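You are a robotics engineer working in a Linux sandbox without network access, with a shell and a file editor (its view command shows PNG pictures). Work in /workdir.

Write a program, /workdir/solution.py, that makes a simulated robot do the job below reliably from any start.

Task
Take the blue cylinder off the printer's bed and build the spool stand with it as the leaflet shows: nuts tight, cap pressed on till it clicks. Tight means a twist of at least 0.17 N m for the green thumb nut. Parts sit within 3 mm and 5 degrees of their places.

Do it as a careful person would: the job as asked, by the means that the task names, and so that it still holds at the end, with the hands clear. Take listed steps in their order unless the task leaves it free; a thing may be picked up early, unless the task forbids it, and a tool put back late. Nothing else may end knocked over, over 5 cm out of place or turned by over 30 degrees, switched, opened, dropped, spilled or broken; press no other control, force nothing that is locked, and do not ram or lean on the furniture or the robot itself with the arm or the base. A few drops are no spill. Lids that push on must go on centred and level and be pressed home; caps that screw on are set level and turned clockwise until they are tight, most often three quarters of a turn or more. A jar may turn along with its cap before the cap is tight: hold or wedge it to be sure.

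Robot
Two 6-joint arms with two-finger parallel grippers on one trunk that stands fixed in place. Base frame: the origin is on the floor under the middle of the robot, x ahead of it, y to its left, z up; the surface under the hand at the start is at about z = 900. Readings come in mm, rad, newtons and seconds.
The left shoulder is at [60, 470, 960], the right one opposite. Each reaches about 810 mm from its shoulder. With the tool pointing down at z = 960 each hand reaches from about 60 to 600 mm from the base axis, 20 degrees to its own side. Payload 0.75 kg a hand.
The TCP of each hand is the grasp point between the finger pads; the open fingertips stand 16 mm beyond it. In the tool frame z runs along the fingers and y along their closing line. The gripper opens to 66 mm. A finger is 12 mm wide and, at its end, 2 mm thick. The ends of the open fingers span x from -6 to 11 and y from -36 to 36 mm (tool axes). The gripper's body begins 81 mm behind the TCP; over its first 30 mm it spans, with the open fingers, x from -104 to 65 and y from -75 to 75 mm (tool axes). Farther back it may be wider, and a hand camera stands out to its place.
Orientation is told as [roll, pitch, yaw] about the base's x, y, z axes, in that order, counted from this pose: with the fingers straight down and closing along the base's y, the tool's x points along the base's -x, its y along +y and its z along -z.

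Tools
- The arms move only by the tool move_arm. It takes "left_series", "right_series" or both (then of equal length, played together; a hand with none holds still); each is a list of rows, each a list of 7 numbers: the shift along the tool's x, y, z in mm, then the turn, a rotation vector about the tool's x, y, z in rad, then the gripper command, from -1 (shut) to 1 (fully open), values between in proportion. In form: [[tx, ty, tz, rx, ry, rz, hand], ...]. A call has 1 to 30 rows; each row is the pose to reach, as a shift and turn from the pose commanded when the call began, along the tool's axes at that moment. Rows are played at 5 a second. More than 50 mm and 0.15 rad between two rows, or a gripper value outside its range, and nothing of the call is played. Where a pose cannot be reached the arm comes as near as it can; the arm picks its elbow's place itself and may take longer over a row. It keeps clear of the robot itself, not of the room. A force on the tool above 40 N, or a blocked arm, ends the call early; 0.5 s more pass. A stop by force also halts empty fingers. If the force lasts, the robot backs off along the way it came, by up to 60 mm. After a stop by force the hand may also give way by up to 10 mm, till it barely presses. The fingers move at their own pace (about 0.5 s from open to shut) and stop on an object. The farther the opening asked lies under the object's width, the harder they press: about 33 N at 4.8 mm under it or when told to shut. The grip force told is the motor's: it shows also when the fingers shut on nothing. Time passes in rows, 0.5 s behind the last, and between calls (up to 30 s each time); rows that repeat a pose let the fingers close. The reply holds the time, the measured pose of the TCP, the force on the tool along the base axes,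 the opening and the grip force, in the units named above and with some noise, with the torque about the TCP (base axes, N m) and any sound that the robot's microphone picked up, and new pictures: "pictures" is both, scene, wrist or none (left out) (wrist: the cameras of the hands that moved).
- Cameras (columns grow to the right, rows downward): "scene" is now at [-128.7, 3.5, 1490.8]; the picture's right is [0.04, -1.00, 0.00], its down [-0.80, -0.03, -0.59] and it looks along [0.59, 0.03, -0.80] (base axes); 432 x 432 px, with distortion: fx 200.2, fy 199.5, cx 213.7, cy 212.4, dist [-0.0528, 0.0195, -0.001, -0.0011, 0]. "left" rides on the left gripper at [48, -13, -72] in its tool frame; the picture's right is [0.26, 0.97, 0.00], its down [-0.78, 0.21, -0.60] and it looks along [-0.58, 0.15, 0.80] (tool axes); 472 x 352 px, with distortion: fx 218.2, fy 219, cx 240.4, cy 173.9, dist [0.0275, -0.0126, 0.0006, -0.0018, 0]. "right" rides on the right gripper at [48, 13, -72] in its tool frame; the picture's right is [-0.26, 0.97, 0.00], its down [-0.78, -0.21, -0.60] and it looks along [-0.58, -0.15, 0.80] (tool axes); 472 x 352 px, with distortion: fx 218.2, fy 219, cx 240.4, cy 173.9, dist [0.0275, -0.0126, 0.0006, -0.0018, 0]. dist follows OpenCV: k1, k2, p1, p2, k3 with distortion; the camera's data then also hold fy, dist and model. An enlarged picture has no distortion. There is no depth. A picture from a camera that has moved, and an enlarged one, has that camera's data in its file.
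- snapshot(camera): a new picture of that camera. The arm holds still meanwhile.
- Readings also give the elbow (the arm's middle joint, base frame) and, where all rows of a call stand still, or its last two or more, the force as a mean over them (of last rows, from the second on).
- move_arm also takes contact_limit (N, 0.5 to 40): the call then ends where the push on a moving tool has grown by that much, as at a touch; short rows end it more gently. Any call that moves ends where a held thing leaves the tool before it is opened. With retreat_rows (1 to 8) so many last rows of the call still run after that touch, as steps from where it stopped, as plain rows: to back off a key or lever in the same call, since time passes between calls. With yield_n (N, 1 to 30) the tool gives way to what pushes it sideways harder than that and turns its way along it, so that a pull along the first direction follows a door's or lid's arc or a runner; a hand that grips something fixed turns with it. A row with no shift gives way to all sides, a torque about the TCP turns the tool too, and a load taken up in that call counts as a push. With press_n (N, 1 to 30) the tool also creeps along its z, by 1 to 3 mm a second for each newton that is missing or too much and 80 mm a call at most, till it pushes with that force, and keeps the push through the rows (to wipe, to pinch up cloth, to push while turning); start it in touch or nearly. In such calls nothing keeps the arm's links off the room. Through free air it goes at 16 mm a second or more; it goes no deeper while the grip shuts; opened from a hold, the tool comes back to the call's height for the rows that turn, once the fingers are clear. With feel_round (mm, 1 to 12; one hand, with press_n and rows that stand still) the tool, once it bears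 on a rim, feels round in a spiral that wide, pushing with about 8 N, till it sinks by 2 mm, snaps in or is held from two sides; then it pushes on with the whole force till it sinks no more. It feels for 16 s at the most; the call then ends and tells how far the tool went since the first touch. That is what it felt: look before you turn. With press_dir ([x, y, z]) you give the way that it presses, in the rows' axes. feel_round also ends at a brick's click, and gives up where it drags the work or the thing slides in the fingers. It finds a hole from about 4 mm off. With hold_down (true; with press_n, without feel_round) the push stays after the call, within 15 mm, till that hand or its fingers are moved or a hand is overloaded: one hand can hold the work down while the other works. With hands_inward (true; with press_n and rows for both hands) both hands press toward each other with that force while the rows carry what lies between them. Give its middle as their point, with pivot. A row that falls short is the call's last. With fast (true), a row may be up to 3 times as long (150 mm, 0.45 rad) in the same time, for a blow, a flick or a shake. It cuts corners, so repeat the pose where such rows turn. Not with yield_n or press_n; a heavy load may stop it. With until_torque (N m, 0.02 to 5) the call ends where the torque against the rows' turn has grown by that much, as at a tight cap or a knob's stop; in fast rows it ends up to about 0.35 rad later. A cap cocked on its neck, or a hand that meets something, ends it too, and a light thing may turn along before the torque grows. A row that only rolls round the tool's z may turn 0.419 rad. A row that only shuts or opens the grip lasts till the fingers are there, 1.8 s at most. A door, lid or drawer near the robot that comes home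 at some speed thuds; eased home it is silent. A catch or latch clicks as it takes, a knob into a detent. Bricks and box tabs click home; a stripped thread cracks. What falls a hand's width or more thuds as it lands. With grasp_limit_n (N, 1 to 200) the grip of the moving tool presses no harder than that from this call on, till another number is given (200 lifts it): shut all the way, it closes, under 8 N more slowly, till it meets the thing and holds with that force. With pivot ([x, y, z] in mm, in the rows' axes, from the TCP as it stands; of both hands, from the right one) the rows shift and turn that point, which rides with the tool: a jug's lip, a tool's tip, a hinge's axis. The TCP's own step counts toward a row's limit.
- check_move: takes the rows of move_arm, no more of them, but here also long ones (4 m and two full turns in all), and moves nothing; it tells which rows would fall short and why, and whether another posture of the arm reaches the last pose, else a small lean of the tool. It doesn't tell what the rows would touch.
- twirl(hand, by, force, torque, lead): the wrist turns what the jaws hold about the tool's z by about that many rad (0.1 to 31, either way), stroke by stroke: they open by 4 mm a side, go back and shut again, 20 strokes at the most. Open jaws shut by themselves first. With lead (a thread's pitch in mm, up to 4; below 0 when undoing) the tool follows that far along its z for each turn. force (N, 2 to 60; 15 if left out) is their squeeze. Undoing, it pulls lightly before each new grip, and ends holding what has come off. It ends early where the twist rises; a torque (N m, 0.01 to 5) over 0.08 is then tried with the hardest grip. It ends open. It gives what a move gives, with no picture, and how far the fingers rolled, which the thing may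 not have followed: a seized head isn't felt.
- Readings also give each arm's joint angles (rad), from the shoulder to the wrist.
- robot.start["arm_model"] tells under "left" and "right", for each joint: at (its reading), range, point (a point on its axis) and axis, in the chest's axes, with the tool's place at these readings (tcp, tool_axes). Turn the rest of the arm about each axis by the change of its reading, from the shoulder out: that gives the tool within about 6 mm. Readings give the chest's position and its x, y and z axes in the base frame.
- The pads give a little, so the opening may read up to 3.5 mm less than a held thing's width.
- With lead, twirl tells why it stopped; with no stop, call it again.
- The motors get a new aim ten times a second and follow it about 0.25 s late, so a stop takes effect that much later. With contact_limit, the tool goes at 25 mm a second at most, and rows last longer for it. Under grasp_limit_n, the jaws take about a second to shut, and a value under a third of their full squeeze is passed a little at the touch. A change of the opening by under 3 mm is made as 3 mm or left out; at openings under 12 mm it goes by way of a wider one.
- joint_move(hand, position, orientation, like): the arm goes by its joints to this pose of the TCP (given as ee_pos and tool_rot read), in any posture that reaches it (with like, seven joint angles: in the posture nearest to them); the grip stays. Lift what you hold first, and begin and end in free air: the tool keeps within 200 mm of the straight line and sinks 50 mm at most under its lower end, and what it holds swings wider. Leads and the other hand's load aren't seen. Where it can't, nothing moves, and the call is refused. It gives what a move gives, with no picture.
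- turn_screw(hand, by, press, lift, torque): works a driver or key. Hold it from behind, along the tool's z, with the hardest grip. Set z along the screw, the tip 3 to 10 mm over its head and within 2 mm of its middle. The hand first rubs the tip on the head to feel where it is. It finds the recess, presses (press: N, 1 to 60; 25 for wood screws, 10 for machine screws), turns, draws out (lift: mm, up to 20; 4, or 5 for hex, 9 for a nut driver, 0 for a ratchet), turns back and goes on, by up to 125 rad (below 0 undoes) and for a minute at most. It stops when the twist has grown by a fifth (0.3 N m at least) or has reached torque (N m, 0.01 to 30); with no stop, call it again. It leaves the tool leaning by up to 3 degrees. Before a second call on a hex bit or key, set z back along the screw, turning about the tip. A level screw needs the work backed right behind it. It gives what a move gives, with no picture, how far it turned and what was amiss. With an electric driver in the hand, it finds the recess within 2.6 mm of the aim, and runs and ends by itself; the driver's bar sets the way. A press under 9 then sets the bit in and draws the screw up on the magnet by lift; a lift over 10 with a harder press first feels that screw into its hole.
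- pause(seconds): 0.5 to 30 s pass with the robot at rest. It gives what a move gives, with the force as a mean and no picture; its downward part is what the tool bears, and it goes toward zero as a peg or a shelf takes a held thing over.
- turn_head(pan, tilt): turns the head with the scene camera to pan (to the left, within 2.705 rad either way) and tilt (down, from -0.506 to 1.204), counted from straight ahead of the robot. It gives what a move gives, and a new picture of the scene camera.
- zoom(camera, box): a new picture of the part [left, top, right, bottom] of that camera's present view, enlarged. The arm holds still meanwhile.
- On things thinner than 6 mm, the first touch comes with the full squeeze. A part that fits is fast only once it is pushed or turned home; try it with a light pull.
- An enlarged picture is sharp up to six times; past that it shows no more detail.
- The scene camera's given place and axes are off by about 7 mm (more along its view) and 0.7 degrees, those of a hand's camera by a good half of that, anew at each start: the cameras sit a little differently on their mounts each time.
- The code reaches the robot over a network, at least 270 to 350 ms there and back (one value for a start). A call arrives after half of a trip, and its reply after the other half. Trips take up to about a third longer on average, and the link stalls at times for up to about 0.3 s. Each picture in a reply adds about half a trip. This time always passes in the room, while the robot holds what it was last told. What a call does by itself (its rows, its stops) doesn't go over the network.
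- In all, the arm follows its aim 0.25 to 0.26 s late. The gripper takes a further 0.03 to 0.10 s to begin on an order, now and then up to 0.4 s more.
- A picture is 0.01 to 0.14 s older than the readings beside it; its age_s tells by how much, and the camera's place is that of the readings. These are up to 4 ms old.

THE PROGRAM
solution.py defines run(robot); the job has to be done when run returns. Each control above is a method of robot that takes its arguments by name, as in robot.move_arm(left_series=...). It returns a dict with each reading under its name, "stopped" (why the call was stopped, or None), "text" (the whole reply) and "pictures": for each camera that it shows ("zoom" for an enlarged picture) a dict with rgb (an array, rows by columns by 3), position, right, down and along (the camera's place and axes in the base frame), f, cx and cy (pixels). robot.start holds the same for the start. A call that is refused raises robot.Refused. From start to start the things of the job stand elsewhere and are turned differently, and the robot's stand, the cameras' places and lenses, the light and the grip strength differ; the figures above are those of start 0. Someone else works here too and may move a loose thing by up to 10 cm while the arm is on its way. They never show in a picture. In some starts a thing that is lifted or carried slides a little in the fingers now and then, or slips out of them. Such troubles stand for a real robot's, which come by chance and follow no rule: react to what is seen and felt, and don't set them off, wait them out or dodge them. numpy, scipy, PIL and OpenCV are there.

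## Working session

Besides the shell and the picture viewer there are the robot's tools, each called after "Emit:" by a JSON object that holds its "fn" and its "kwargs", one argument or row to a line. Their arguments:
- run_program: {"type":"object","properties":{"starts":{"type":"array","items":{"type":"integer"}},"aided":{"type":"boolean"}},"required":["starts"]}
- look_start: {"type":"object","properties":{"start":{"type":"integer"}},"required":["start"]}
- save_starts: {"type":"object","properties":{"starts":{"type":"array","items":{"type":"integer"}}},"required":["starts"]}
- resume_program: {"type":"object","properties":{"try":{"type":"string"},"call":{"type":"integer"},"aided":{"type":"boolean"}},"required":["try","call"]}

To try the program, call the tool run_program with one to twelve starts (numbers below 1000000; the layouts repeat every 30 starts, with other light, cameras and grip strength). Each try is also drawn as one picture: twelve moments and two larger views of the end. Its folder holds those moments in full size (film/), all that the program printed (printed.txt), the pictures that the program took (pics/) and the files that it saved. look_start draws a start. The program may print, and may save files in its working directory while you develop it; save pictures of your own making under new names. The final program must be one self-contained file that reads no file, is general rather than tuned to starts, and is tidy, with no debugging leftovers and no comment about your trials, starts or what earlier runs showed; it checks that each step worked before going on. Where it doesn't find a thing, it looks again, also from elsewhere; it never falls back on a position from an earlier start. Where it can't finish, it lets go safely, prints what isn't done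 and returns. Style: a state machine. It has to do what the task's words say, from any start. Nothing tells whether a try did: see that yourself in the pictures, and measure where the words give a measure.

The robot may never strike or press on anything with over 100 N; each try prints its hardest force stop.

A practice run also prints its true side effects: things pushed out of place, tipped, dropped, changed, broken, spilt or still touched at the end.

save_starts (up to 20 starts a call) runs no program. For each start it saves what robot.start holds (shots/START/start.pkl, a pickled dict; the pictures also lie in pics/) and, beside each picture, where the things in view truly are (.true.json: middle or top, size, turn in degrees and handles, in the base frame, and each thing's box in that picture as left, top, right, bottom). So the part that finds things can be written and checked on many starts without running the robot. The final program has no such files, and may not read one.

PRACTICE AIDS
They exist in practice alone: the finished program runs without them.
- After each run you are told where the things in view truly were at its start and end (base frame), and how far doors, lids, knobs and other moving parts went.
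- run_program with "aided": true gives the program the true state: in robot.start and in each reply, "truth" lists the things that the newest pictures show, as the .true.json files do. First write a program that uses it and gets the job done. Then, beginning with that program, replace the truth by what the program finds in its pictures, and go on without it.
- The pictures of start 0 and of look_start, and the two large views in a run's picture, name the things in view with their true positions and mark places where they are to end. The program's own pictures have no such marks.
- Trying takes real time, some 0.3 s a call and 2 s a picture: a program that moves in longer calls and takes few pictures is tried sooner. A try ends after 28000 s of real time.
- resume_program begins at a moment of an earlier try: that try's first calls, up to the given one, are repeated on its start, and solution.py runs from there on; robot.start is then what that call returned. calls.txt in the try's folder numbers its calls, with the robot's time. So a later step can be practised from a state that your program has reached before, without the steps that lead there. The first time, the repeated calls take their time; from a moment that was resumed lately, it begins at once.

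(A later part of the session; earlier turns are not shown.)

```bash
cd /workdir && cat src/60_plan.py src/65_scout.py src/40_belief.py
```

```text
# ---------------------------------------------------------------- planning

LIFT, PULL_IN = np.array([0, -1, 0, 0, 1, 0]), np.array([0, -0.65, 1, 0, -0.35, 0])
SWERVES = sorted(np.arange(-12, 13) * 0.15, key=abs)
LOW_LEANS = (0.4, 0.55, 0.7, 0.8, 0.88)
FINGER_COUNT = 2 * len(FINGER_BALLS)


def pinch(height, lean, depth=9.0, x=0.0, skew=0.0):
    """The tool's pose in a part's frame, with the pads touching it so deep beyond the tool's centre."""
    return tool_pose((x, 0, height), skew, lean) @ frame(-UP * depth)


GRIPS = {
    "cylinder": [pinch(height, lean, 3) for height in (70, 80, 92, 106) for lean in (1.1, 1.3, 1.5, 1.6, 1.7)],
    "clamp": [pinch(23, lean, 6, -STUD_X, skew) for lean in (0.65, 0.78, 0.9, 1.0) for skew in (-0.2, 0, 0.2)],
    "nut": [pinch(12, lean) for lean in LOW_LEANS],
    "bearing": [pinch(12, lean) for lean in LOW_LEANS],
    "platter": [pinch(38, lean, 4) for lean in (0.2, 0.4, 0.55, 0.7, 0.85, 1.0, 1.15)],
    "cap": [pinch(12, lean, 7) for lean in (0.2, 0.4, 0.55, 0.7, 0.8, 0.9)],
}
WIDTH = {"cylinder": 30.0, "clamp": 18.4, "nut": 24.6, "bearing": 54.6, "platter": 50.0, "cap": 42.2}


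def backed(pose, distance):
    return pose @ frame(-UP * distance)


class Room:
    """What one arm has to keep clear of: the things, and the other arm as it stands or in some postures."""

    def __init__(self, rig, side, ignore=(), load=None, postures=()):
        belief, self.arm, self.side, other = rig.belief, rig.arms[side], side, rig.arms[OTHER[side]]
        self.things = [(inverse(belief.pose(name)), shape_of(name)) for name in belief.things()
                       if name not in ignore and name != load]
        self.load = carry(belief.local[load], shape_of(load).skin) if load else np.zeros((0, 3))
        postures = postures or [REST[other.side] if other.side in ignore else other.joints]
        self.other = np.vstack([body_balls(other.side, q, FULL_OPENING) for q in postures])

    def gap(self, q, opening):
        """The least distance of the arm and its load from things, and of all but the fingers from the table."""
        balls = body_balls(self.side, q, opening)
        gap = min(40, 2 * (balls[FINGER_COUNT:, 2] - balls[FINGER_COUNT:, 3] - TABLE_Z).min(),
                  (cdist(balls[:, :3], self.other[:, :3]) - balls[:, 3:] - self.other[:, 3]).min() - 25)
        if len(self.load):
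            balls = np.vstack([balls, np.pad(carry(tool_at(self.side, q), self.load), ((0, 0), (0, 1)))])
        for to_thing, shape in self.things:
            local = carry(to_thing, balls[:, :3])
            near = length(local) < length(shape.skin).max() + balls[:, 3] + gap
            if near.any():
                gap = min(gap, *((solid.distance(local[near]) - balls[near, 3]).min() for solid in shape.bulk))
        return gap

    def cost(self, pose, opening):
        """How awkward a pose of the tool is: near to things, to full stretch or to a straight wrist."""
        q = joints_for(self.side, pose)
        if q is None or (q < JOINT_LOW).any() or (q > JOINT_HIGH).any() or abs(q[4]) < min(0.1 + abs(q[3]), 0.25):
            return np.inf
        gap = self.gap(q, opening)
        if gap < -6:
            return np.inf
        return (max(20 - gap, 0) / 7) ** 2 + (max(1 - q[2], 0) / 0.2) ** 2 + q[3] ** 2 + 0.1 * q[5] ** 2 \
            + 3 * max(0.35 - abs(q[4]), 0)

    def best(self, choices, opening):
        """Of several lists of poses, the cost and the index of the least awkward."""
        least, best = np.inf, None
        for index, poses in enumerate(choices):
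            total = 0.0
            for pose in poses:
                total += self.cost(pose, opening)
                if total >= least:
                    break
            else:
                if len({joints_for(self.side, pose)[4] > 0 for pose in poses}) == 1:
                    least, best = total, index
        return least, best

    def route(self, end):
        """A path to these joint angles, lifted and pulled in as far as things demand."""
        start, opening = self.arm.joints, max(self.arm.grip, self.arm.opening)
        wanted = min(25, self.gap(start, opening), self.gap(end, opening)) - 1
        far = length(tool_at(self.side, start)[:3, 3] - tool_at(self.side, end)[:3, 3]) > 120
        routes = [] if far else [[end]]
        for height, pull, first, last in itertools.product((1000, 1060, 1120, 1190), (0, 0.5, 1.2), *[(0, 0.25)] * 2):
            aside = np.eye(6)[0] * np.sign(end[0] - start[0])
            routes.append([self.lifted(start + first * aside, height, pull),
                           self.lifted(end - last * aside, height, pull), end])
        least, best = np.inf, None
        for route in sorted(routes, key=lambda route: length(np.diff([start] + route, axis=0)).sum()):
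            path = self.arm.path(route)
            way = np.minimum(*(length((path - q) * (450, 450, 300, 150, 150, 80)) for q in (start, end)))
            lack = max((min(25, wanted + 0.15 * gone) - self.gap(q, opening)) for q, gone in zip(path, way))
            if lack < least:
                least, best = lack, path
            if lack <= 0:
                break
        if least > 22:
            raise Setback(f"the {self.side} arm finds no clear way")
        return best

    def vantage(self, place, swerve, lean, distance):
        """A pose from which the hand's camera faces a place, drawn back as far as the reach demands, or None."""
        heading = heading_to(self.side, place)
        pose = backed(tool_pose(place, heading + swerve, lean), distance)
        poses = (frame(-back * turned(z=heading)[:3, 0]) @ pose for back in range(0, 200, 20))
        return next((pose for pose in poses if self.cost(pose, FULL_OPENING) < 2.5), None)

    def lifted(self, q, height, pull):
        q = q + PULL_IN * np.clip(2.0 - q[2], 0, pull)
        while tool_at(self.side, q)[2, 3] < height and q[1] > -0.9:
            q = np.minimum(q + 0.03 * LIFT, JOINT_HIGH)
        return q


def headings(side, name, pose):
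    """The ways in which an upright part may be taken to be turned, for an arm to grip it."""
    if kind_of(name) == "clamp":
        return [frame(pose[:3, 3]) @ turned(z=bearing_of(pose[:, 0]) + turn) for turn in (0, np.pi)]
    return [frame(pose[:3, 3]) @ turned(z=heading_to(side, pose[:, 3]) + swerve) for swerve in SWERVES]


def jaw_room(part):
    return min(WIDTH[kind_of(part)] + 20, FULL_OPENING)


def way_in(grasp):
    return backed(grasp, 125 if in_printer(grasp) else 65)


def way_out(grasp):
    return [raised(grasp, 7), raised(backed(grasp, 170), 15)] if in_printer(grasp) else [raised(grasp, 35)]


def in_printer(grasp):
    return grasp[0, 3] > 600 and grasp[2, 3] > TABLE_Z + BED_HEIGHT


@dataclass(order=True)
class Plan:
    """How an arm goes at a part: with which grip, and from which of the part's headings."""
    cost: float = np.inf
    side: str = field(default=None, compare=False)
    part: str = field(default=None, compare=False)
    grip: np.ndarray = field(default=None, compare=False)
    heading: int = field(default=0, compare=False)
    sweep: float = field(default=0.0, compare=False)
    spot: tuple = field(default=(0, 0, 0), compare=False)

    def tool(self, pose, turn=0.0):
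        """The tool's pose with the part at this pose and turned on clockwise by so much."""
        return headings(self.side, self.part, pose @ frame(self.spot))[self.heading] @ turned(z=-turn) @ self.grip


def plan_transfer(rig, part, source, target, rise):
    """The best arm and grip for taking a part from one pose and lowering it from a rise onto another."""
    plans = [Plan()]
    for side in SIDES:
        room = Room(rig, side, ignore=[part, OTHER[side]])
        for grip in GRIPS[kind_of(part)]:
            grasps = [pose @ grip for pose in headings(side, part, source)]
            take, heading = room.best([(grasp, way_in(grasp), way_out(grasp)[-1]) for grasp in grasps], jaw_room(part))
            if take < min(plans).cost:
                ends = [pose @ grip for pose in headings(side, part, target)]
                put, _ = room.best([(end, raised(end, rise)) for end in ends], WIDTH[kind_of(part)] + 8)
                plans.append(Plan(take + put, side, part, grip, heading))
    return min(plans)


def plan_stroke(rig, nut):
    """The best arm and grip for turning a nut, with the sweep that it has room for."""
    plans, pose, order = [Plan()], rig.belief.pose(nut), np.argsort(SWERVES)
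    for side, lean in itertools.product(SIDES, LOW_LEANS + (0.97, 1.06, 1.15)):
        room, poses, grip = Room(rig, side, [nut, OTHER[side]]), headings(side, nut, pose), pinch(11, lean, x=2)
        costs = [room.cost(poses[k] @ grip, WIDTH["nut"] + 10) for k in order]
        for low, high in itertools.combinations(range(len(order)), 2):
            sweep = SWERVES[order[high]] - SWERVES[order[low]]
            plans.append(Plan(max(costs[low:high + 1]) + 8 / sweep, side, nut, grip, order[high], sweep))
    return min(plans)


def plan_press(rig, side, part, spots, ignore=(), postures=()):
    """The best way for an arm to press on one of these spots of a part with the edge of its shut fingertips."""
    plans, room = [Plan()], Room(rig, side, ignore, postures=postures)
    for spot, lean in itertools.product(spots, (0.25,) + LOW_LEANS):
        grip = tool_pose((0, 0, 0), 0, lean) @ frame((-5, 0, -FINGERTIP))
        poses = [pose @ grip for pose in headings(side, part, rig.belief.pose(part) @ frame(spot))]
        cost, heading = room.best([(raised(pose, 9), raised(pose, 35)) for pose in poses[:13]], 0)
        plans.append(Plan(cost + 2 * lean, side, part, grip, heading, spot=spot))
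    return min(plans)


# ---------------------------------------------------------------- finding things

@dataclass
class Area:
    """A region on a level, and the discs (x, y, z, radius) that pictures of it have to take in."""
    region: tuple
    level: float
    tiles: tuple


BENCH = Area(((200, -580), (700, 480)), TABLE_Z, ((430, 280, 920, 215), (430, -50, 900, 215), (430, -380, 900, 215)))
GANTRY = Area(((600, -600), (850, -50)), TABLE_Z, ((720, -330, 1150, 260),))
BED = Area(((620, -600), (920, -50)), TABLE_Z + BED_HEIGHT, GANTRY.tiles)
CORNER = Area(((220, 150), (450, 650)), TABLE_Z, (BENCH.tiles[0], (330, 450, 980, 215)))
AREAS = {"leaflet": [CORNER], "printer": [GANTRY], "cylinder": [BED, BENCH]}
NUDGED = np.array([2, 2, 0.05, 0.001, 0.001, 0.03])
SHOVED = np.array([40, 40, 0.05, 0.001, 0.001, 0.15])


class Scout:
    """Finds things: first in wide pictures from the head, then in closer ones, then from the hands."""

    def __init__(self, rig):
        self.rig, self.belief = rig, rig.belief

    def tile(self, camera, tile):
        return self.rig.view(camera, circle(tile[3], 0, 8) + tile[:3])

    def clear_view(self):
        for arm in self.rig.arms.values():
            arm.rest()

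    def glance(self, names):
        views = {}
        for name in names:
            for area in AREAS.get(name, [BENCH]):
                views.update({tile: self.tile(SCENE, tile) for tile in area.tiles if tile not in views})
                if self.belief.discover([views[tile] for tile in area.tiles], name, area.region, area.level):
                    break

    def closer_views(self, area):
        quarters = [(x + i * radius / 2.5, y + j * radius / 2.5, z, radius * 0.62)
                    for x, y, z, radius in area.tiles for i in (-1, 1) for j in (-1, 1)]
        quarters.sort(key=lambda tile: abs(tile[1]))
        for tile in quarters:
            yield self.tile(SCENE, tile)
        for tile in quarters:
            arm, other = (self.rig.arms[side] for side in (SIDES if tile[1] > 0 else SIDES[::-1]))
            pose = Room(self.rig, arm.side).vantage(tile[:3], 0, 0.5 if tile[2] < 1000 else 1.2, 200)
            if pose is not None:
                other.rest()
                arm.move(arm.solve(pose))
                yield self.tile(arm.camera, tile)

    def find(self, name):
        self.clear_view()
        self.glance([name])
        return name in self.belief.things() or any(
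            view and self.belief.discover([view], name, area.region, area.level)
            for area in AREAS.get(name, [BENCH]) for view in self.closer_views(area))

    def find_nearby(self, name, cameras):
        """Looks for a thing that has been pushed away from where it stood."""
        place = self.belief.place(name)
        views = list(filter(None, (self.tile(camera, (*place, 170)) for camera in cameras)))
        if name in self.belief.parent.values():
            self.belief.loosen(name, SHOVED)
            if not self.belief.see(views, "cylinder"):
                return False
            camera = self.belief.pose(views[0].camera)
            self.belief.put(name, None, best_heading(views[0], camera, shape_of(name), self.belief.pose(name)), RESTING)
            return self.belief.see(views, name)
        level = min((BENCH.level, BED.level), key=lambda level: abs(level - place[2]))
        return self.belief.discover(views, name, (place[:2] - 125, place[:2] + 125), level)

    def bare_spots(self, radius):
        """Places on the bench with nothing within a radius, those first that both arms reach best."""
        view, to_camera = self.tile(SCENE, (400, 0, TABLE_Z, 290)), inverse(self.belief.pose(SCENE))
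        spots = np.array([(x, y, TABLE_Z) for x in range(300, 521, 20) for y in range(-240, 241, 20)])
        disc = np.vstack([circle(ring, 0, int(ring)) for ring in np.arange(radius, 5, -9)])
        pixels = view.pixels(carry(to_camera, spots[:, None] + disc))
        shades = sample(view.channels["grey"], pixels)
        spots = spots[(view.shows(pixels) & (abs(shades / np.median(shades) - 1) < 0.25)).all(1)]
        chosen = []
        for spot in sorted(spots, key=lambda spot: max(length(spot - SHOULDER[side]) for side in SIDES)):
            if all(length(spot - other) > 70 for other in chosen) \
                    and all(self.belief.distance(name, spot) > radius for name in self.belief.things()):
                chosen.append(spot)
        return chosen


# ---------------------------------------------------------------- what is where

RESTING = (8, 8, 0.2, 0.002, 0.002, 0.08)
JOINT_ERROR = (0.02, 0.008, 0.012, 0.05, 0.05, 0.06)
WOBBLE = np.array([0.4, 0.4, 0.5, 0.003, 0.003, 0.003])
FIT_FLOOR = np.diag(np.square([0.1, 0.1, 0.1, 0.002, 0.002, 0.002]))


class Belief:
    """A Kalman filter over a tree of poses: hands, cameras and things, and the joints' zero errors."""

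    def __init__(self):
        self.parent, self.local, self.slot = {}, {}, {}
        self.spread = np.zeros((0, 0))
        self.read = {}
        self.zero = {side: np.zeros(6) for side in SIDES}
        for side in SIDES:
            self.reset(side + " joints", JOINT_ERROR)
            self.put(side, None, np.eye(4), WOBBLE)
            self.put(side + " camera", side, camera_mount(side), (3, 3, 4, 0.006, 0.006, 0.006))

    def reset(self, name, sigma):
        if name not in self.slot:
            self.slot[name] = slice(len(self.spread), len(self.spread) + 6)
            self.spread = np.pad(self.spread, (0, 6))
        self.spread[self.slot[name]] = self.spread[:, self.slot[name]] = 0
        self.loosen(name, sigma)

    def loosen(self, name, sigma):
        self.spread[self.slot[name], self.slot[name]] += np.diag(np.square(sigma))

    def put(self, name, parent, local, sigma):
        self.parent[name], self.local[name] = parent, local
        self.reset(name, sigma)

    def forget(self, name):
        self.parent.pop(name, None)
        self.local.pop(name, None)

    def things(self):
        return [name for name in self.local if kind_of(name) in SHAPES]

    def joints(self, side):
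        return self.read[side] + self.zero[side]

    def arm_moved(self, side, reading):
        """Takes a new reading of the joints; what was known of the hand's wobble fades with the way."""
        keep = np.exp(-length(reading - self.read.get(side, reading)) / 0.5)
        self.read[side] = reading
        self.local[side] = blend(np.eye(4), self.local[side], keep)
        self.spread[self.slot[side]] *= keep
        self.spread[:, self.slot[side]] *= keep
        self.loosen(side, WOBBLE * np.sqrt(1 - keep ** 2))

    def pose(self, name):
        if name is None:
            return np.eye(4)
        above = tool_at(name, self.joints(name)) if name in SIDES else self.pose(self.parent[name])
        return above @ self.local[name]

    def place(self, name):
        return self.pose(name)[:3, 3]

    def sensitivity(self, name):
        if name is None:
            return np.zeros((6, len(self.spread)))
        rows = self.sensitivity(self.parent[name])
        rows[:, self.slot[name]] = adjoint(self.pose(name))
        if name in SIDES:
            rows[:, self.slot[name + " joints"]] = joint_twists(name, self.joints(name))
        return rows

    def relative(self, name, other):
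        """A pose in another's frame, and how its twist depends on the filter's errors."""
        pose = self.pose(name)
        slopes = adjoint(inverse(pose)) @ (self.sensitivity(name) - self.sensitivity(other))
        return inverse(self.pose(other)) @ pose, slopes

    def attach(self, name, parent):
        self.local[name], slopes = self.relative(name, parent)
        self.parent[name] = parent
        change = np.eye(len(self.spread))
        change[self.slot[name]] = slopes
        self.spread = change @ self.spread @ change.T

    def correct(self, slopes, misses, noise, gate=np.inf):
        """The Kalman update; it is left out where the misses are beyond the gate."""
        weight = np.linalg.inv(slopes @ self.spread @ slopes.T + noise)
        if misses @ weight @ misses > gate:
            return False
        gain = self.spread @ slopes.T @ weight
        change = gain @ misses
        self.spread = self.spread - gain @ slopes @ self.spread
        self.spread = (self.spread + self.spread.T) / 2
        for name in self.local:
            self.local[name] = self.local[name] @ from_twist(change[self.slot[name]])
        for side in SIDES:
            self.zero[side] += change[self.slot[side + " joints"]]
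        return True

    def others_in(self, view, name, place):
        """The known things that may stand between a view's camera and a place."""
        camera = self.pose(view.camera)
        way = np.linspace(place, camera[:3, 3], 30)
        return [(shape_of(other), inverse(camera) @ self.pose(other)) for other in self.things()
                if other != name and self.distance(other, way).min() < 95]

    def distance(self, name, points):
        local = carry(inverse(self.pose(name)), points)
        return np.min([solid.distance(local) for solid in shape_of(name).bulk], axis=0)

    def match(self, view, name):
        guess, slopes = self.relative(name, view.camera)
        spread = 2 * slopes @ self.spread @ slopes.T + 9 * FIT_FLOOR
        return fit_shape(view, shape_of(name), guess, spread, self.others_in(view, name, self.place(name)))

    def accept(self, view, name, fit):
        """Learns from a fit, if it is a good one and agrees with what is known."""
        if not fit.good:
            return False
        guess, slopes = self.relative(name, view.camera)
        values, vectors = np.linalg.eigh(fit.information)
        vectors, roots = vectors[:, values > 1e-4].T, np.sqrt(values[values > 1e-4])
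        whiten = roots[:, None] * vectors
        misses = whiten @ to_twist(inverse(guess) @ fit.pose) + vectors @ fit.pull / roots
        return self.correct(whiten @ slopes, misses, np.eye(len(roots)) + whiten @ FIT_FLOOR @ whiten.T, gate=40)

    def see(self, views, name, doubt=None):
        """Whether any of the views shows a thing where it is expected, or else within a wider doubt."""
        seen = any([self.accept(view, name, self.match(view, name)) for view in views])
        if not seen and doubt is not None:
            before = self.spread.copy()
            self.loosen(name, doubt)
            seen = self.see(views, name)
            if not seen:
                self.spread = before
        return seen

    def pin(self, name, guide, seat, sigma):
        """Learns that a thing sits upright in a seat that is known from its guide."""
        pose, slopes = self.pose(name), self.relative(name, guide)[1]
        misses = to_twist(inverse(pose) @ frame(seat[:3, 3]) @ turned(z=bearing_of(pose[:, 0])))
        self.correct(slopes[:5], misses[:5], np.diag(np.square(sigma)))

    def taken(self, view, name, place):
        """Whether another known thing stands at a place, or one of the same kind in line with it."""
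        eye = self.place(view.camera)
        return any(self.distance(other, place + 6 * UP) < 0 or kind_of(other) == kind_of(name)
                   and length(np.cross(self.place(other) - eye, place - eye)) < 16 * length(place - eye)
                   for other in self.things() if other != name and other != "printer")

    def discover(self, views, name, region, level=TABLE_Z, sigma=RESTING):
        """Looks for a thing that stands upright anywhere in a region, and tells whether it was found."""
        self.forget(name)
        found = []
        for view in views:
            for pose in candidates(view, self.pose(view.camera), shape_of(name), level, region, 4):
                if not self.taken(view, name, pose[:3, 3]):
                    self.put(name, None, pose, np.multiply(sigma, 0.3))
                    guess = self.relative(name, view.camera)[0]
                    spread = self.spread[self.slot[name], self.slot[name]] + 100 * FIT_FLOOR
                    fit = fit_shape(view, shape_of(name), guess, spread, self.others_in(view, name, pose[:3, 3]))
                    if fit.good and fit.share > 0.4:
                        found.append((fit.quality * (fit.share * min(fit.contrast, 15)) ** 0.3, view, pose, fit))
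        for _, view, pose, fit in sorted(found, key=lambda entry: -entry[0]):
            self.put(name, None, pose, np.multiply(sigma, (4, 4, 1, 1, 1, 4)))
            if self.accept(view, name, fit):
                return True
        self.forget(name)
        return False
```

```bash
cd /workdir && cat dev/tail.py; cat build.sh
```

```text
# ======== DEV TAIL
import pickle, traceback, time, sys
np.set_printoptions(precision=1, suppress=True, linewidth=220)
TN={'base':'spool stand base','cylinder':'blue cylinder','clamp':'cone clamp','bearing':'platter bearing','platter':'spool platter','nut':'green thumb nut','cap':'end cap'}
MID={'base':31.5,'cylinder':68,'clamp':25,'bearing':6,'platter':26,'nut':7.5,'cap':10.5}
TRACE=open('trace.txt','w')
class Log:
    def __init__(s,robot):
        s.r=robot;s.start=robot.start;s.Refused=robot.Refused;s.f=open('log.pkl','wb');s.n=0;s.truth=[];s.t=0;s.put('start',{},robot.start)
    def put(s,name,kw,r):
        d={k:v for k,v in r.items() if k!='pictures'}
        d['pictures']={c:{k:v for k,v in p.items() if k!='rgb'} for c,p in r.get('pictures',{}).items()}
        pickle.dump((s.n,name,kw,d),s.f);s.f.flush()
        if r.get('truth'): s.truth=r['truth']
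        s.t=r.get('time_s',s.t)
    def __getattr__(s,name):
        def f(**kw):
            s.n+=1
            r=getattr(s.r,name)(**kw);s.put(name,kw,r)
            if name!='zoom':
                extra=[l for l in r['text'].split('\n') if l and not l.startswith(('left_','right_','time_s','chest','head pan','truth'))]
                extra=[l for l in extra if 'mean over' not in l and 'joints allow a turn' not in l]
                extra=[l.replace('; the commanded pose is now the measured one','') for l in extra]
                if extra: T('   TEXT',' | '.join(extra)[:300])
            return r
        return f
def T(*a):
    print(f'{LOG.n:4d} {LOG.t:6.1f}',*a,file=TRACE);TRACE.flush()
def truth_of(name):
    b=JOB.belief
    if kind_of(name) not in TN or name not in b.local: return ''
    c=carry(b.pose(name),(0,0,MID[kind_of(name)]))
    ts=[t for t in LOG.truth if t['name']==TN[kind_of(name)]]
    if not ts: return ''
    t=min(ts,key=lambda t:length(c-t['centre']))
    return f" e{c-t['centre']} tilt{np.degrees(tilt_of(b.pose(name))):.0f}/{t.get('tilt')}"
def wrap(cls,name,after):
    old=getattr(cls,name)
    def new(self,*a,**k):
        r=old(self,*a,**k);after(self,r,*a,**k);return r
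    new.__name__=name
    setattr(cls,name,new)
def snap(b): return dict(parent=dict(b.parent),local=dict(b.local),slot=dict(b.slot),spread=b.spread.astype(np.float32),read=dict(b.read),zero={k:v.copy() for k,v in b.zero.items()})
wrap(Belief,'accept',lambda s,r,view,name,fit:T(f"  see {view.camera[:1]} {name} {'ok' if r else 'NO'} q{fit.quality:.2f} s{fit.share:.2f} c{fit.contrast:.0f}"+truth_of(name)))
wrap(Rig,'view',lambda s,r,*a,**k:r and LOG.put('view',dict(camera=r.camera,balls=r.balls,wedges=r.wedges,belief=snap(s.belief)),{}))
def _fol(s,r,path,*a,**k):
    g=tool_at(s.side,path[-1]);p=tool_at(s.side,s.joints)
    T(f"  go {s.side[0]} {g[:3,3]} miss{p[:3,3]-g[:3,3]} dq{((s.joints-path[-1])*1000).round().astype(int)} F{s.reading('ft_force').round().astype(int)} Tz{s.reading('wrist_torque')[2]} o{s.opening}")
    LOG.put('cmd',dict(side=s.side,command=s.command,read=s.belief.read[s.side],goal=path[-1]-s.belief.zero[s.side],free=k.get('push') is None),{})
wrap(Arm,'follow',_fol)
wrap(Arm,'open_to',lambda s,r,o:T(f"  grip {s.side[0]} {o} -> {s.opening} {s.reading('gripper_force')}"))
def dump(job,name):
    d=dict(state=name,n=LOG.n,belief=snap(job.belief),steps=[dict(vars(s)) for s in job.steps],step=job.steps.index(job.step),arm=job.arm.side,plan=job.plan and dict(vars(job.plan)),
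      arms={k:{a:v for a,v in vars(arm).items() if a not in('rig','belief')} for k,arm in job.arms.items()},unc=[a.side for a in job.uncalibrated],
      plain={k:v for k,v in vars(job).items() if isinstance(v,(int,float,str,np.integer))},heard='click' if 'click' in job.rig.heard else '',
      reply={k:v for k,v in job.rig.reply.items() if k not in('pictures','truth')},lenses={c:{k:v for k,v in p.items() if k!='rgb'} for c,p in LOG.start['pictures'].items()})
    d['belief']['spread']=job.belief.spread
    LOG.put('state',d,{})
def _state(name):
    old=getattr(Job,name)
    def new(self,*a):
        t=self.plan;dump(self,name)
        T('STATE',name,self.step.words,f"{t.side} {t.part} cost{t.cost:.1f} lean{np.pi-tilt_of(t.grip):.2f} h{t.grip[2,3]:.0f} hd{t.heading} sw{t.sweep:.2f}" if name in('take','spin','inspect') else '',f'real{time.time()-T0:.0f}')
        try: return old(self,*a)
        except Setback as e:
            T('SETBACK',e);print(f'[{LOG.n}]',end=' ');raise
    new.__name__=name
    setattr(Job,name,new)
for _n in 'survey choose search calibrate take bring fit check steady spin tighten press inspect set_aside recover finish right'.split():
    if hasattr(Job,_n): _state(_n)
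def nuts(): return [(t['centre'][2],t['yaw']) for t in LOG.truth if 'stand base' in t['name'] or 'nut' in t['name'] and length(t['centre']-JOB.belief.place(JOB.step.part))<30]
wrap(Job,'nut_gap',lambda s,r:T(f'  gap {r:.2f}',nuts()))
wrap(Job,'twist',lambda s,r:T(f'  twist {r:.2f}'))
wrap(Job,'lower',lambda s,r:T(f'  lowered {r:.1f} of {s.step.lands}'))
BLOB=None;T0=time.time()
def run(robot):
    global LOG,JOB
    LOG=Log(robot);t0=time.process_time()
    try:
        if BLOB:
            import base64,zlib
            d=pickle.loads(zlib.decompress(base64.b64decode(BLOB)));LOG.n=d['n']
            LOG.start=dict(d['reply'],pictures={k:dict(p,rgb=np.zeros((432,432,3) if k=='scene' else (352,472,3),np.uint8)) for k,p in d['lenses'].items()})
            JOB=j=Job(LOG);vars(j.belief).update(d['belief']);vars(j).update(d['plain']);j.rig.heard=d['heard']
            for s,v in zip(j.steps,d['steps']): vars(s).update({k:v[k] for k in('part','placed','done')})
            for k,v in d['arms'].items(): vars(j.arms[k]).update(v)
            j.step,j.arm,j.plan,j.uncalibrated=j.steps[d['step']],j.arms[d['arm']],d['plan'] and Plan(**d['plan']),[j.arms[k] for k in d['unc']]
            j.survey=getattr(j,d['state'])
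        else: JOB=Job(LOG)
        JOB.run()
    except Exception:
        print(traceback.format_exc()[-700:]);T(traceback.format_exc())
    T('zero',{k:(v*1000).round() for k,v in JOB.belief.zero.items()})
    print('calls',LOG.n,'cpu',round(time.process_time()-t0),'real',round(time.time()-T0))
#!/bin/bash
# usage: ./build.sh [extra files appended]
cd /workdir; cat src/*.py "$@" > solution.py; python3 -m py_compile solution.py; rm -rf __pycache__
```

Emit:
{"fn": "run_program", "kwargs": {
  "starts": [0,3,12,21,1,7],
  "aided": true
}}

```text
start 0: the program ran to its end; ended at 899 s after 400 calls; force stops 6, the hardest at 45 N; side effects: none; picture: runs/019_start0/film.png
truly, at the start (base frame, mm): spool stand base middle [388.0, 3.0, 931.0], turned -102.0 degrees; blue cylinder middle [761.0, -267.0, 1061.0], turned -143.0 degrees; cone clamp middle [531.0, -149.0, 925.0], turned 101.0 degrees; platter bearing middle [367.0, -168.0, 906.0], turned 125.0 degrees; spool platter middle [464.0, 233.0, 926.0], turned 89.0 degrees; green thumb nut middle [329.0, 146.0, 907.0], turned -84.0 degrees; green thumb nut middle [280.0, -15.0, 907.0], turned -165.0 degrees; end cap middle [452.0, 143.0, 910.0], turned -169.0 degrees; open glue pot middle [570.0, -15.0, 909.0], turned -90.0 degrees; foam glue dabber middle [615.0, -75.0, 925.0]; sanding block middle [605.0, 240.0, 915.0], turned -32.0 degrees; sponge middle [635.0, 95.0, 916.0]; spool stand leaflet middle [378.0, 520.0, 1033.0], turned -91.0 degrees
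truly, at the end (base frame, mm): spool stand base middle [388.0, 3.0, 931.0], turned -101.0 degrees; blue cylinder middle [387.0, 3.0, 982.0], turned -122.0 degrees; cone clamp middle [388.0, 3.0, 939.0], turned 79.0 degrees; platter bearing middle [387.0, 3.0, 970.0], turned 135.0 degrees; spool platter middle [387.0, 3.0, 1002.0], turned 12.0 degrees; green thumb nut middle [400.0, 64.0, 953.0], turned -121.0 degrees; green thumb nut middle [376.0, -58.0, 953.0], turned 149.0 degrees; end cap middle [387.0, 3.0, 1046.0], turned 174.0 degrees; support scrap middle [546.0, -679.0, 905.0], turned 30.0 degrees; memory stick middle [600.0, -708.0, 930.0], turned -90.0 degrees; memory stick middle [600.0, -742.0, 930.0], turned -90.0 degrees; stick rack middle [600.0, -725.0, 907.0], turned -90.0 degrees; printer purge button middle [669.0, -635.0, 1052.0], slid to -0.0 (shut 0.0, open 2.0); printer heat button middle [669.0, -603.0, 1052.0], slid to -0.0 (shut 0.0, open 2.0); printer stop button middle [669.0, -635.0, 1024.0], slid to -0.0 (shut 0.0, open 2.0); printer print button middle [669.0, -571.0, 1052.0], slid to -0.0 (shut 0.0, open 2.0)
truly, parts that move: printer purge button slides from 0 (shut) to 2 (open) mm: -0 at the start, -0 to -0 on the way, -0 at the end; printer heat button slides from 0 (shut) to 2 (open) mm: -0 at the start, -0 to -0 on the way, -0 at the end; printer stop button slides from 0 (shut) to 2 (open) mm: -0 at the start, -0 to -0 on the way, -0 at the end; printer bed out button slides from 0 (shut) to 2 (open) mm: -0 at the start, -0 to -0 on the way, -0 at the end; printer print button slides from 0 (shut) to 2 (open) mm: -0 at the start, -0 to -0 on the way, -0 at the end; laptop lid turns from 0 (shut) to 135 (open) degrees: 123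 at the start, 123 to 123 on the way, 123 at the end; cable chain slides from 0 (shut) to 52 (open) mm: 0 at the start, 0 to 0 on the way, 0 at the end; print bed slides from 0 (shut) to 150 (open) mm: 150 at the start, 150 to 150 on the way, 150 at the end
[330] cap pressed on: the left arm: stopped in row 2 (left hand): the force on the tool passed its limit at 40 N (the readings are from after the stop); the commanded pose is now the measured one
[344] cap pressed on: the left arm: stopped in row 7 (left hand): the force on the tool passed its limit at 40 N (the readings are from after the stop); the commanded pose is now the measured one
[358] cap pressed on: the left arm: stopped in row 4 (left hand): the force on the tool passed its limit at 40 N (the readings are from after the stop); the commanded pose is now the measured one
[370] cap pressed on: the left arm: stopped in row 7 (left hand): the force on the tool passed its limit at 40 N (the readings are from after the stop); the commanded pose is now the measured one
[384] cap pressed on: the left arm: stopped in row 6 (left hand): the force on the tool passed its limit at 45 N (the readings are from after the stop); the commanded pose is now the measured one
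[397] cap pressed on: the left arm: stopped in row 6 (left hand): the force on the tool passed its limit at 40 N (the readings are from after the stop); the commanded pose is now the measured one
Not done: cap pressed on
calls 400 cpu 53 real 2174

start 3: the program ran to its end; ended at 1038 s after 457 calls; force stops 4, the hardest at 40 N; side effects: none; picture: runs/019_start3/film.png
truly, at the start (base frame, mm): spool stand base middle [416.0, -120.0, 931.0], turned 92.0 degrees; blue cylinder middle [779.0, -367.0, 1061.0], turned 32.0 degrees; cone clamp middle [536.0, -391.0, 925.0], turned -133.0 degrees; platter bearing middle [349.0, -271.0, 906.0], turned 103.0 degrees; spool platter middle [404.0, 118.0, 926.0], turned -88.0 degrees; green thumb nut middle [515.0, -226.0, 907.0], turned -45.0 degrees; green thumb nut middle [308.0, -103.0, 907.0], turned 66.0 degrees; end cap middle [501.0, 161.0, 910.0], turned 4.0 degrees; sanding block middle [605.0, 140.0, 915.0], turned -32.0 degrees; open glue pot middle [570.0, -115.0, 909.0], turned -90.0 degrees; foam glue dabber middle [615.0, -175.0, 925.0]; spool stand leaflet middle [400.0, 420.0, 1033.0], turned -90.0 degrees; sponge middle [635.0, -5.0, 916.0]; cable chain middle [705.0, -363.0, 1229.0], slid to 0.0 (shut 0.0, open 52.0)
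truly, at the end (base frame, mm): spool stand base middle [415.0, -120.0, 931.0], turned 92.0 degrees; blue cylinder middle [415.0, -120.0, 982.0], turned 76.0 degrees; cone clamp middle [416.0, -120.0, 939.0], turned -88.0 degrees; spool platter middle [415.0, -121.0, 1002.0], turned -103.0 degrees; green thumb nut middle [417.0, -182.0, 953.0], turned -56.0 degrees; green thumb nut middle [413.0, -58.0, 953.0], turned 24.0 degrees; end cap middle [415.0, -120.0, 1046.0], turned -101.0 degrees; support scrap middle [546.0, -779.0, 905.0], turned 30.0 degrees; memory stick middle [600.0, -808.0, 930.0], turned -90.0 degrees; memory stick middle [600.0, -842.0, 930.0], turned -90.0 degrees; stick rack middle [600.0, -825.0, 907.0], turned -90.0 degrees
truly, parts that move: cable chain slides from 0 (shut) to 52 (open) mm: 0 at the start, 0 to 0 on the way, 0 at the end; printer bed out button slides from 0 (shut) to 2 (open) mm: -0 at the start, -0 to -0 on the way, -0 at the end; printer stop button slides from 0 (shut) to 2 (open) mm: -0 at the start, -0 to -0 on the way, -0 at the end; printer load button slides from 0 (shut) to 2 (open) mm: -0 at the start, -0 to -0 on the way, -0 at the end; printer unload button slides from 0 (shut) to 2 (open) mm: -0 at the start, -0 to -0 on the way, -0 at the end; printer power switch turns from -12 (shut) to 12 (open) degrees: 12 at the start, 12 to 12 on the way, 12 at the end; laptop lid turns from 0 (shut) to 135 (open) degrees: 123 at the start, 123 to 123 on the way, 123 at the end; print bed slides from 0 (shut) to 150 (open) mm: 150 at the start, 150 to 150 on the way, 150 at the end
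[271] second nut tight: the nut takes a twist of only 0.13 N m
[382] cap pressed on: the right arm: stopped in row 3 (right hand): the force on the tool passed its limit at 40 N (the readings are from after the stop); the commanded pose is now the measured one
[396] cap pressed on: the right arm: stopped in row 5 (right hand): the force on the tool passed its limit at 40 N (the readings are from after the stop); the commanded pose is now the measured one
[411] cap pressed on: the right arm: stopped in row 3 (right hand): the force on the tool passed its limit at 40 N (the readings are from after the stop); the commanded pose is now the measured one
[424] cap pressed on: the right arm: stopped in row 5 (right hand): the force on the tool passed its limit at 40 N (the readings are from after the stop); the commanded pose is now the measured one
[443] cap pressed on: the cap has not clicked home
[457] cap pressed on: the cap has not clicked home
Not done: cap pressed on
calls 457 cpu 57 real 2327

start 12: the program ran to its end; ended at 1256 s after 557 calls; force stops 6, the hardest at 47 N; side effects: none; picture: runs/019_start12/film.png
truly, at the start (base frame, mm): spool stand base middle [422.0, -20.0, 931.0], turned 1.0 degrees; blue cylinder middle [693.0, -290.0, 1061.0], turned 89.0 degrees; cone clamp middle [469.0, -285.0, 925.0], turned 10.0 degrees; platter bearing middle [362.0, -160.0, 906.0], turned -162.0 degrees; spool platter middle [444.0, 206.0, 926.0], turned 4.0 degrees; green thumb nut middle [414.0, 98.0, 907.0], turned 39.0 degrees; green thumb nut middle [349.0, -269.0, 907.0], turned -159.0 degrees; end cap middle [326.0, 88.0, 910.0], turned 55.0 degrees; open glue pot middle [570.0, -15.0, 909.0], turned -90.0 degrees;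 foam glue dabber middle [615.0, -75.0, 925.0]; sponge middle [635.0, 95.0, 916.0]; sanding block middle [605.0, 240.0, 915.0], turned -32.0 degrees; cable chain middle [705.0, -263.0, 1229.0], slid to 0.0 (shut 0.0, open 52.0)
truly, at the end (base frame, mm): spool stand base middle [422.0, -19.0, 931.0], turned 1.0 degrees; blue cylinder middle [421.0, -19.0, 982.0], turned 97.0 degrees; cone clamp middle [421.0, -18.0, 939.0], turned 1.0 degrees; platter bearing middle [421.0, -19.0, 970.0], turned -155.0 degrees; spool platter middle [422.0, -19.0, 1002.0], turned -108.0 degrees; green thumb nut middle [360.0, -20.0, 953.0], turned -12.0 degrees; green thumb nut middle [484.0, -18.0, 953.0], turned -165.0 degrees; end cap middle [421.0, -19.0, 1046.0], turned 58.0 degrees; support scrap middle [546.0, -679.0, 905.0], turned 30.0 degrees; memory stick middle [600.0, -708.0, 930.0], turned -90.0 degrees; memory stick middle [600.0, -742.0, 930.0], turned -90.0 degrees; stick rack middle [600.0, -725.0, 907.0], turned -90.0 degrees; printer purge button middle [669.0, -635.0, 1052.0], slid to -0.0 (shut 0.0, open 2.0); printer heat button middle [669.0, -603.0, 1052.0], slid to -0.0 (shut 0.0, open 2.0); printer stop button middle [669.0, -635.0, 1024.0], slid to -0.0 (shut 0.0, open 2.0); printer bed out button middle [669.0, -603.0, 1024.0], slid to -0.0 (shut 0.0, open 2.0)
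truly, parts that move: cable chain slides from 0 (shut) to 52 (open) mm: 0 at the start, 0 to 0 on the way, 0 at the end; printer power switch turns from -12 (shut) to 12 (open) degrees: 12 at the start, 12 to 12 on the way, 12 at the end; printer purge button slides from 0 (shut) to 2 (open) mm: -0 at the start, -0 to -0 on the way, -0 at the end; printer heat button slides from 0 (shut) to 2 (open) mm: -0 at the start, -0 to -0 on the way, -0 at the end; printer stop button slides from 0 (shut) to 2 (open) mm: -0 at the start, -0 to -0 on the way, -0 at the end; printer bed out button slides from 0 (shut) to 2 (open) mm: -0 at the start, -0 to -0 on the way, -0 at the end; laptop lid turns from 0 (shut) to 135 (open) degrees: 123 at the start, 123 to 123 on the way, 123 at the end; print bed slides from 0 (shut) to 150 (open) mm: 150 at the start, 150 to 150 on the way, 150 at the end
[67] clamp on the studs: the part and the stand are far out of line
[188] first nut tight: the nut takes a twist of only 0.09 N m
[364] second nut tight: the nut takes a twist of only 0.07 N m
[485] cap pressed on: the right arm: stopped in row 2 (right hand): the force on the tool passed its limit at 43 N (the readings are from after the stop); the commanded pose is now the measured one
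[499] cap pressed on: the right arm: stopped in row 4 (right hand): the force on the tool passed its limit at 40 N (the readings are from after the stop); the commanded pose is now the measured one
[514] cap pressed on: the right arm: stopped in row 4 (right hand): the force on the tool passed its limit at 40 N (the readings are from after the stop); the commanded pose is now the measured one
[527] cap pressed on: the right arm: stopped in row 5 (right hand): the force on the tool passed its limit at 40 N (the readings are from after the stop); the commanded pose is now the measured one
[540] cap pressed on: the right arm: stopped in row 5 (right hand): the force on the tool passed its limit at 40 N (the readings are from after the stop); the commanded pose is now the measured one
[554] cap pressed on: the right arm: stopped in row 4 (right hand): the force on the tool passed its limit at 47 N (the readings are from after the stop); the commanded pose is now the measured one
Not done: cap pressed on
calls 557 cpu 59 real 3056

start 21: the program ran to its end; ended at 1143 s after 478 calls; force stops 6, the hardest at 43 N; side effects: none; picture: runs/019_start21/film.png
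truly, at the start (base frame, mm): spool stand base middle [520.0, -11.0, 931.0], turned 87.0 degrees; blue cylinder middle [818.0, -310.0, 1061.0], turned -124.0 degrees; cone clamp middle [555.0, -331.0, 925.0], turned 96.0 degrees; platter bearing middle [378.0, -267.0, 906.0], turned 2.0 degrees; spool platter middle [505.0, 180.0, 926.0], turned -109.0 degrees; green thumb nut middle [385.0, -121.0, 907.0], turned -14.0 degrees; green thumb nut middle [346.0, 181.0, 907.0], turned -34.0 degrees; end cap middle [341.0, 10.0, 910.0], turned 92.0 degrees; open glue pot middle [620.0, -15.0, 909.0], turned -90.0 degrees; spool stand leaflet middle [453.0, 495.0, 1033.0], turned -92.0 degrees; foam glue dabber middle [665.0, -75.0, 925.0]
truly, at the end (base frame, mm): spool stand base middle [519.0, -12.0, 931.0], turned 86.0 degrees; blue cylinder middle [519.0, -12.0, 982.0], turned -101.0 degrees; cone clamp middle [519.0, -12.0, 939.0], turned 86.0 degrees; spool platter middle [519.0, -12.0, 1002.0], turned 160.0 degrees; green thumb nut middle [514.0, -73.0, 953.0], turned -53.0 degrees; green thumb nut middle [523.0, 50.0, 953.0], turned -108.0 degrees; end cap middle [519.0, -12.0, 1046.0], turned 78.0 degrees; support scrap middle [596.0, -679.0, 905.0], turned 30.0 degrees; memory stick middle [650.0, -708.0, 930.0], turned -90.0 degrees; memory stick middle [650.0, -742.0, 930.0], turned -90.0 degrees; stick rack middle [650.0, -725.0, 907.0], turned -90.0 degrees
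truly, parts that move: laptop lid turns from 0 (shut) to 135 (open) degrees: 123 at the start, 123 to 123 on the way, 123 at the end; cable chain slides from 0 (shut) to 52 (open) mm: 0 at the start, 0 to 0 on the way, 0 at the end; print bed slides from 0 (shut) to 150 (open) mm: 150 at the start, 150 to 150 on the way, 150 at the end; printer gantry slides from 0 (shut) to 162 (open) mm: 0 at the start, 0 to 0 on the way, 0 at the end; print head slides from 0 (shut) to 100 (open) mm: 0 at the start, 0 to 0 on the way, 0 at the end; printer print button slides from 0 (shut) to 2 (open) mm: -0 at the start, -0 to -0 on the way, -0 at the end; printer home button slides from 0 (shut) to 2 (open) mm: -0 at the start, -0 to -0 on the way, -0 at the end; printer unload button slides from 0 (shut) to 2 (open) mm: -0 at the start, -0 to -0 on the way, -0 at the end
[285] second nut tight: the nut takes a twist of only 0.17 N m
[403] cap pressed on: the right arm: stopped in row 6 (right hand): the force on the tool passed its limit at 40 N (the readings are from after the stop); the commanded pose is now the measured one
[417] cap pressed on: the right arm: stopped in row 6 (right hand): the force on the tool passed its limit at 42 N (the readings are from after the stop); the commanded pose is now the measured one
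[432] cap pressed on: the right arm: stopped in row 5 (right hand): the force on the tool passed its limit at 43 N (the readings are from after the stop); the commanded pose is now the measured one
[447] cap pressed on: the right arm: stopped in row 2 (right hand): the force on the tool passed its limit at 40 N (the readings are from after the stop); the commanded pose is now the measured one
[461] cap pressed on: the right arm: stopped in row 7 (right hand): the force on the tool passed its limit at 40 N (the readings are from after the stop); the commanded pose is now the measured one
[475] cap pressed on: the right arm: stopped in row 5 (right hand): the force on the tool passed its limit at 42 N (the readings are from after the stop); the commanded pose is now the measured one
Not done: cap pressed on
calls 478 cpu 53 real 2804

start 1: the program ran to its end; ended at 955 s after 434 calls; force stops 6, the hardest at 44 N; side effects: none; picture: runs/019_start1/film.png
truly, at the start (base frame, mm): spool stand base middle [424.0, 57.0, 931.0], turned -88.0 degrees; blue cylinder middle [776.0, -209.0, 1062.0], turned -56.0 degrees; cone clamp middle [523.0, -229.0, 925.0], turned -157.0 degrees; platter bearing middle [321.0, -110.0, 906.0], turned 100.0 degrees; spool platter middle [452.0, 264.0, 926.0], turned -1.0 degrees; green thumb nut middle [283.0, 76.0, 907.0], turned 77.0 degrees; green thumb nut middle [302.0, 199.0, 907.0], turned -67.0 degrees; end cap middle [347.0, 258.0, 910.0], turned 78.0 degrees; open glue pot middle [570.0, 35.0, 909.0], turned -90.0 degrees; sanding block middle [605.0, 290.0, 915.0], turned -32.0 degrees; foam glue dabber middle [615.0, -25.0, 925.0]; sponge middle [635.0, 145.0, 916.0]; spool stand leaflet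 middle [411.0, 564.0, 1033.0], turned -92.0 degrees
truly, at the end (base frame, mm): spool stand base middle [425.0, 56.0, 931.0], turned -87.0 degrees; blue cylinder middle [424.0, 56.0, 982.0], turned -19.0 degrees; cone clamp middle [425.0, 56.0, 939.0], turned -88.0 degrees; spool platter middle [424.0, 56.0, 1002.0], turned -57.0 degrees; green thumb nut middle [422.0, 118.0, 953.0], turned 60.0 degrees; green thumb nut middle [428.0, -6.0, 953.0], turned -119.0 degrees; end cap middle [424.0, 56.0, 1046.0], turned 50.0 degrees; support scrap middle [546.0, -629.0, 905.0], turned 30.0 degrees; memory stick middle [600.0, -658.0, 930.0], turned -90.0 degrees; memory stick middle [600.0, -692.0, 930.0], turned -90.0 degrees; stick rack middle [600.0, -675.0, 907.0], turned -90.0 degrees; printer purge button middle [669.0, -585.0, 1052.0], slid to -0.0 (shut 0.0, open 2.0); printer heat button middle [669.0, -553.0, 1052.0], slid to -0.0 (shut 0.0, open 2.0); printer print button middle [669.0, -521.0, 1052.0], slid to -0.0 (shut 0.0, open 2.0); printer load button middle [669.0, -553.0, 997.0], slid to -0.0 (shut 0.0, open 2.0); printer unload button middle [669.0, -521.0, 997.0], slid to -0.0 (shut 0.0, open 2.0)
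truly, parts that move: printer purge button slides from 0 (shut) to 2 (open) mm: -0 at the start, -0 to -0 on the way, -0 at the end; printer stop button slides from 0 (shut) to 2 (open) mm: -0 at the start, -0 to -0 on the way, -0 at the end; printer heat button slides from 0 (shut) to 2 (open) mm: -0 at the start, -0 to -0 on the way, -0 at the end; printer bed out button slides from 0 (shut) to 2 (open) mm: -0 at the start, -0 to -0 on the way, -0 at the end; printer print button slides from 0 (shut) to 2 (open) mm: -0 at the start, -0 to -0 on the way, -0 at the end; printer load button slides from 0 (shut) to 2 (open) mm: -0 at the start, -0 to -0 on the way, -0 at the end; laptop lid turns from 0 (shut) to 135 (open) degrees: 123 at the start, 123 to 123 on the way, 123 at the end; cable chain slides from 0 (shut) to 52 (open) mm: 0 at the start, 0 to 0 on the way, 0 at the end
[361] cap pressed on: the left arm: stopped in row 4 (left hand): the force on the tool passed its limit at 44 N (the readings are from after the stop); the commanded pose is now the measured one
[374] cap pressed on: the left arm: stopped in row 6 (left hand): the force on the tool passed its limit at 40 N (the readings are from after the stop); the commanded pose is now the measured one
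[389] cap pressed on: the left arm: stopped in row 5 (left hand): the force on the tool passed its limit at 40 N (the readings are from after the stop); the commanded pose is now the measured one
[404] cap pressed on: the left arm: stopped in row 4 (left hand): the force on the tool passed its limit at 40 N (the readings are from after the stop); the commanded pose is now the measured one
[417] cap pressed on: the left arm: stopped in row 5 (left hand): the force on the tool passed its limit at 40 N (the readings are from after the stop); the commanded pose is now the measured one
[431] cap pressed on: the left arm: stopped in row 5 (left hand): the force on the tool passed its limit at 40 N (the readings are from after the stop); the commanded pose is now the measured one
Not done: cap pressed on
calls 434 cpu 52 real 2108

start 7: the program ran to its end; ended at 980 s after 414 calls; force stops 6, the hardest at 44 N; side effects: none; picture: runs/019_start7/film.png
truly, at the start (base frame, mm): spool stand base middle [465.0, 20.0, 931.0], turned -90.0 degrees; blue cylinder middle [827.0, -318.0, 1061.0], turned -79.0 degrees; cone clamp middle [474.0, -146.0, 925.0], turned 10.0 degrees; platter bearing middle [498.0, -365.0, 906.0], turned 162.0 degrees; spool platter middle [479.0, 186.0, 926.0], turned 80.0 degrees; green thumb nut middle [457.0, -258.0, 907.0], turned -89.0 degrees; green thumb nut middle [360.0, -107.0, 907.0], turned 170.0 degrees; end cap middle [365.0, 243.0, 910.0], turned 141.0 degrees; open glue pot middle [620.0, -15.0, 909.0], turned -90.0 degrees; foam glue dabber middle [665.0, -75.0, 925.0]
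truly, at the end (base frame, mm): spool stand base middle [464.0, 19.0, 931.0], turned -90.0 degrees; blue cylinder middle [464.0, 19.0, 982.0], turned -47.0 degrees; cone clamp middle [464.0, 19.0, 939.0], turned 90.0 degrees; spool platter middle [463.0, 19.0, 1002.0], turned 33.0 degrees; green thumb nut middle [465.0, -43.0, 953.0], turned -104.0 degrees; green thumb nut middle [464.0, 81.0, 953.0], turned 152.0 degrees; end cap middle [464.0, 19.0, 1046.0], turned 28.0 degrees; support scrap middle [596.0, -679.0, 905.0], turned 30.0 degrees; memory stick middle [650.0, -708.0, 930.0], turned -90.0 degrees; memory stick middle [650.0, -742.0, 930.0], turned -90.0 degrees; stick rack middle [650.0, -725.0, 907.0], turned -90.0 degrees
truly, parts that move: laptop lid turns from 0 (shut) to 135 (open) degrees: 123 at the start, 123 to 123 on the way, 123 at the end; cable chain slides from 0 (shut) to 52 (open) mm: 0 at the start, 0 to 0 on the way, 0 at the end; print bed slides from 0 (shut) to 150 (open) mm: 150 at the start, 150 to 150 on the way, 150 at the end; printer gantry slides from 0 (shut) to 162 (open) mm: 0 at the start, 0 to 0 on the way, 0 at the end; print head slides from 0 (shut) to 100 (open) mm: 0 at the start, 0 to 0 on the way, 0 at the end; printer print button slides from 0 (shut) to 2 (open) mm: -0 at the start, -0 to -0 on the way, -0 at the end; printer home button slides from 0 (shut) to 2 (open) mm: -0 at the start, -0 to -0 on the way, -0 at the end; printer power switch turns from -12 (shut) to 12 (open) degrees: 12 at the start, 12 to 12 on the way, 12 at the end
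[342] cap pressed on: the left arm: stopped in row 6 (left hand): the force on the tool passed its limit at 44 N (the readings are from after the stop); the commanded pose is now the measured one
[355] cap pressed on: the left arm: stopped in row 5 (left hand): the force on the tool passed its limit at 40 N (the readings are from after the stop); the commanded pose is now the measured one
[367] cap pressed on: the left arm: stopped in row 7 (left hand): the force on the tool passed its limit at 40 N (the readings are from after the stop); the commanded pose is now the measured one
[380] cap pressed on: the left arm: stopped in row 7 (left hand): the force on the tool passed its limit at 40 N (the readings are from after the stop); the commanded pose is now the measured one
[397] cap pressed on: the left arm: stopped in row 4 (left hand): the force on the tool passed its limit at 40 N (the readings are from after the stop); the commanded pose is now the measured one
[411] cap pressed on: the left arm: stopped in row 7 (left hand): the force on the tool passed its limit at 40 N (the readings are from after the stop); the commanded pose is now the measured one
Not done: cap pressed on
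calls 414 cpu 51 real 2316
```

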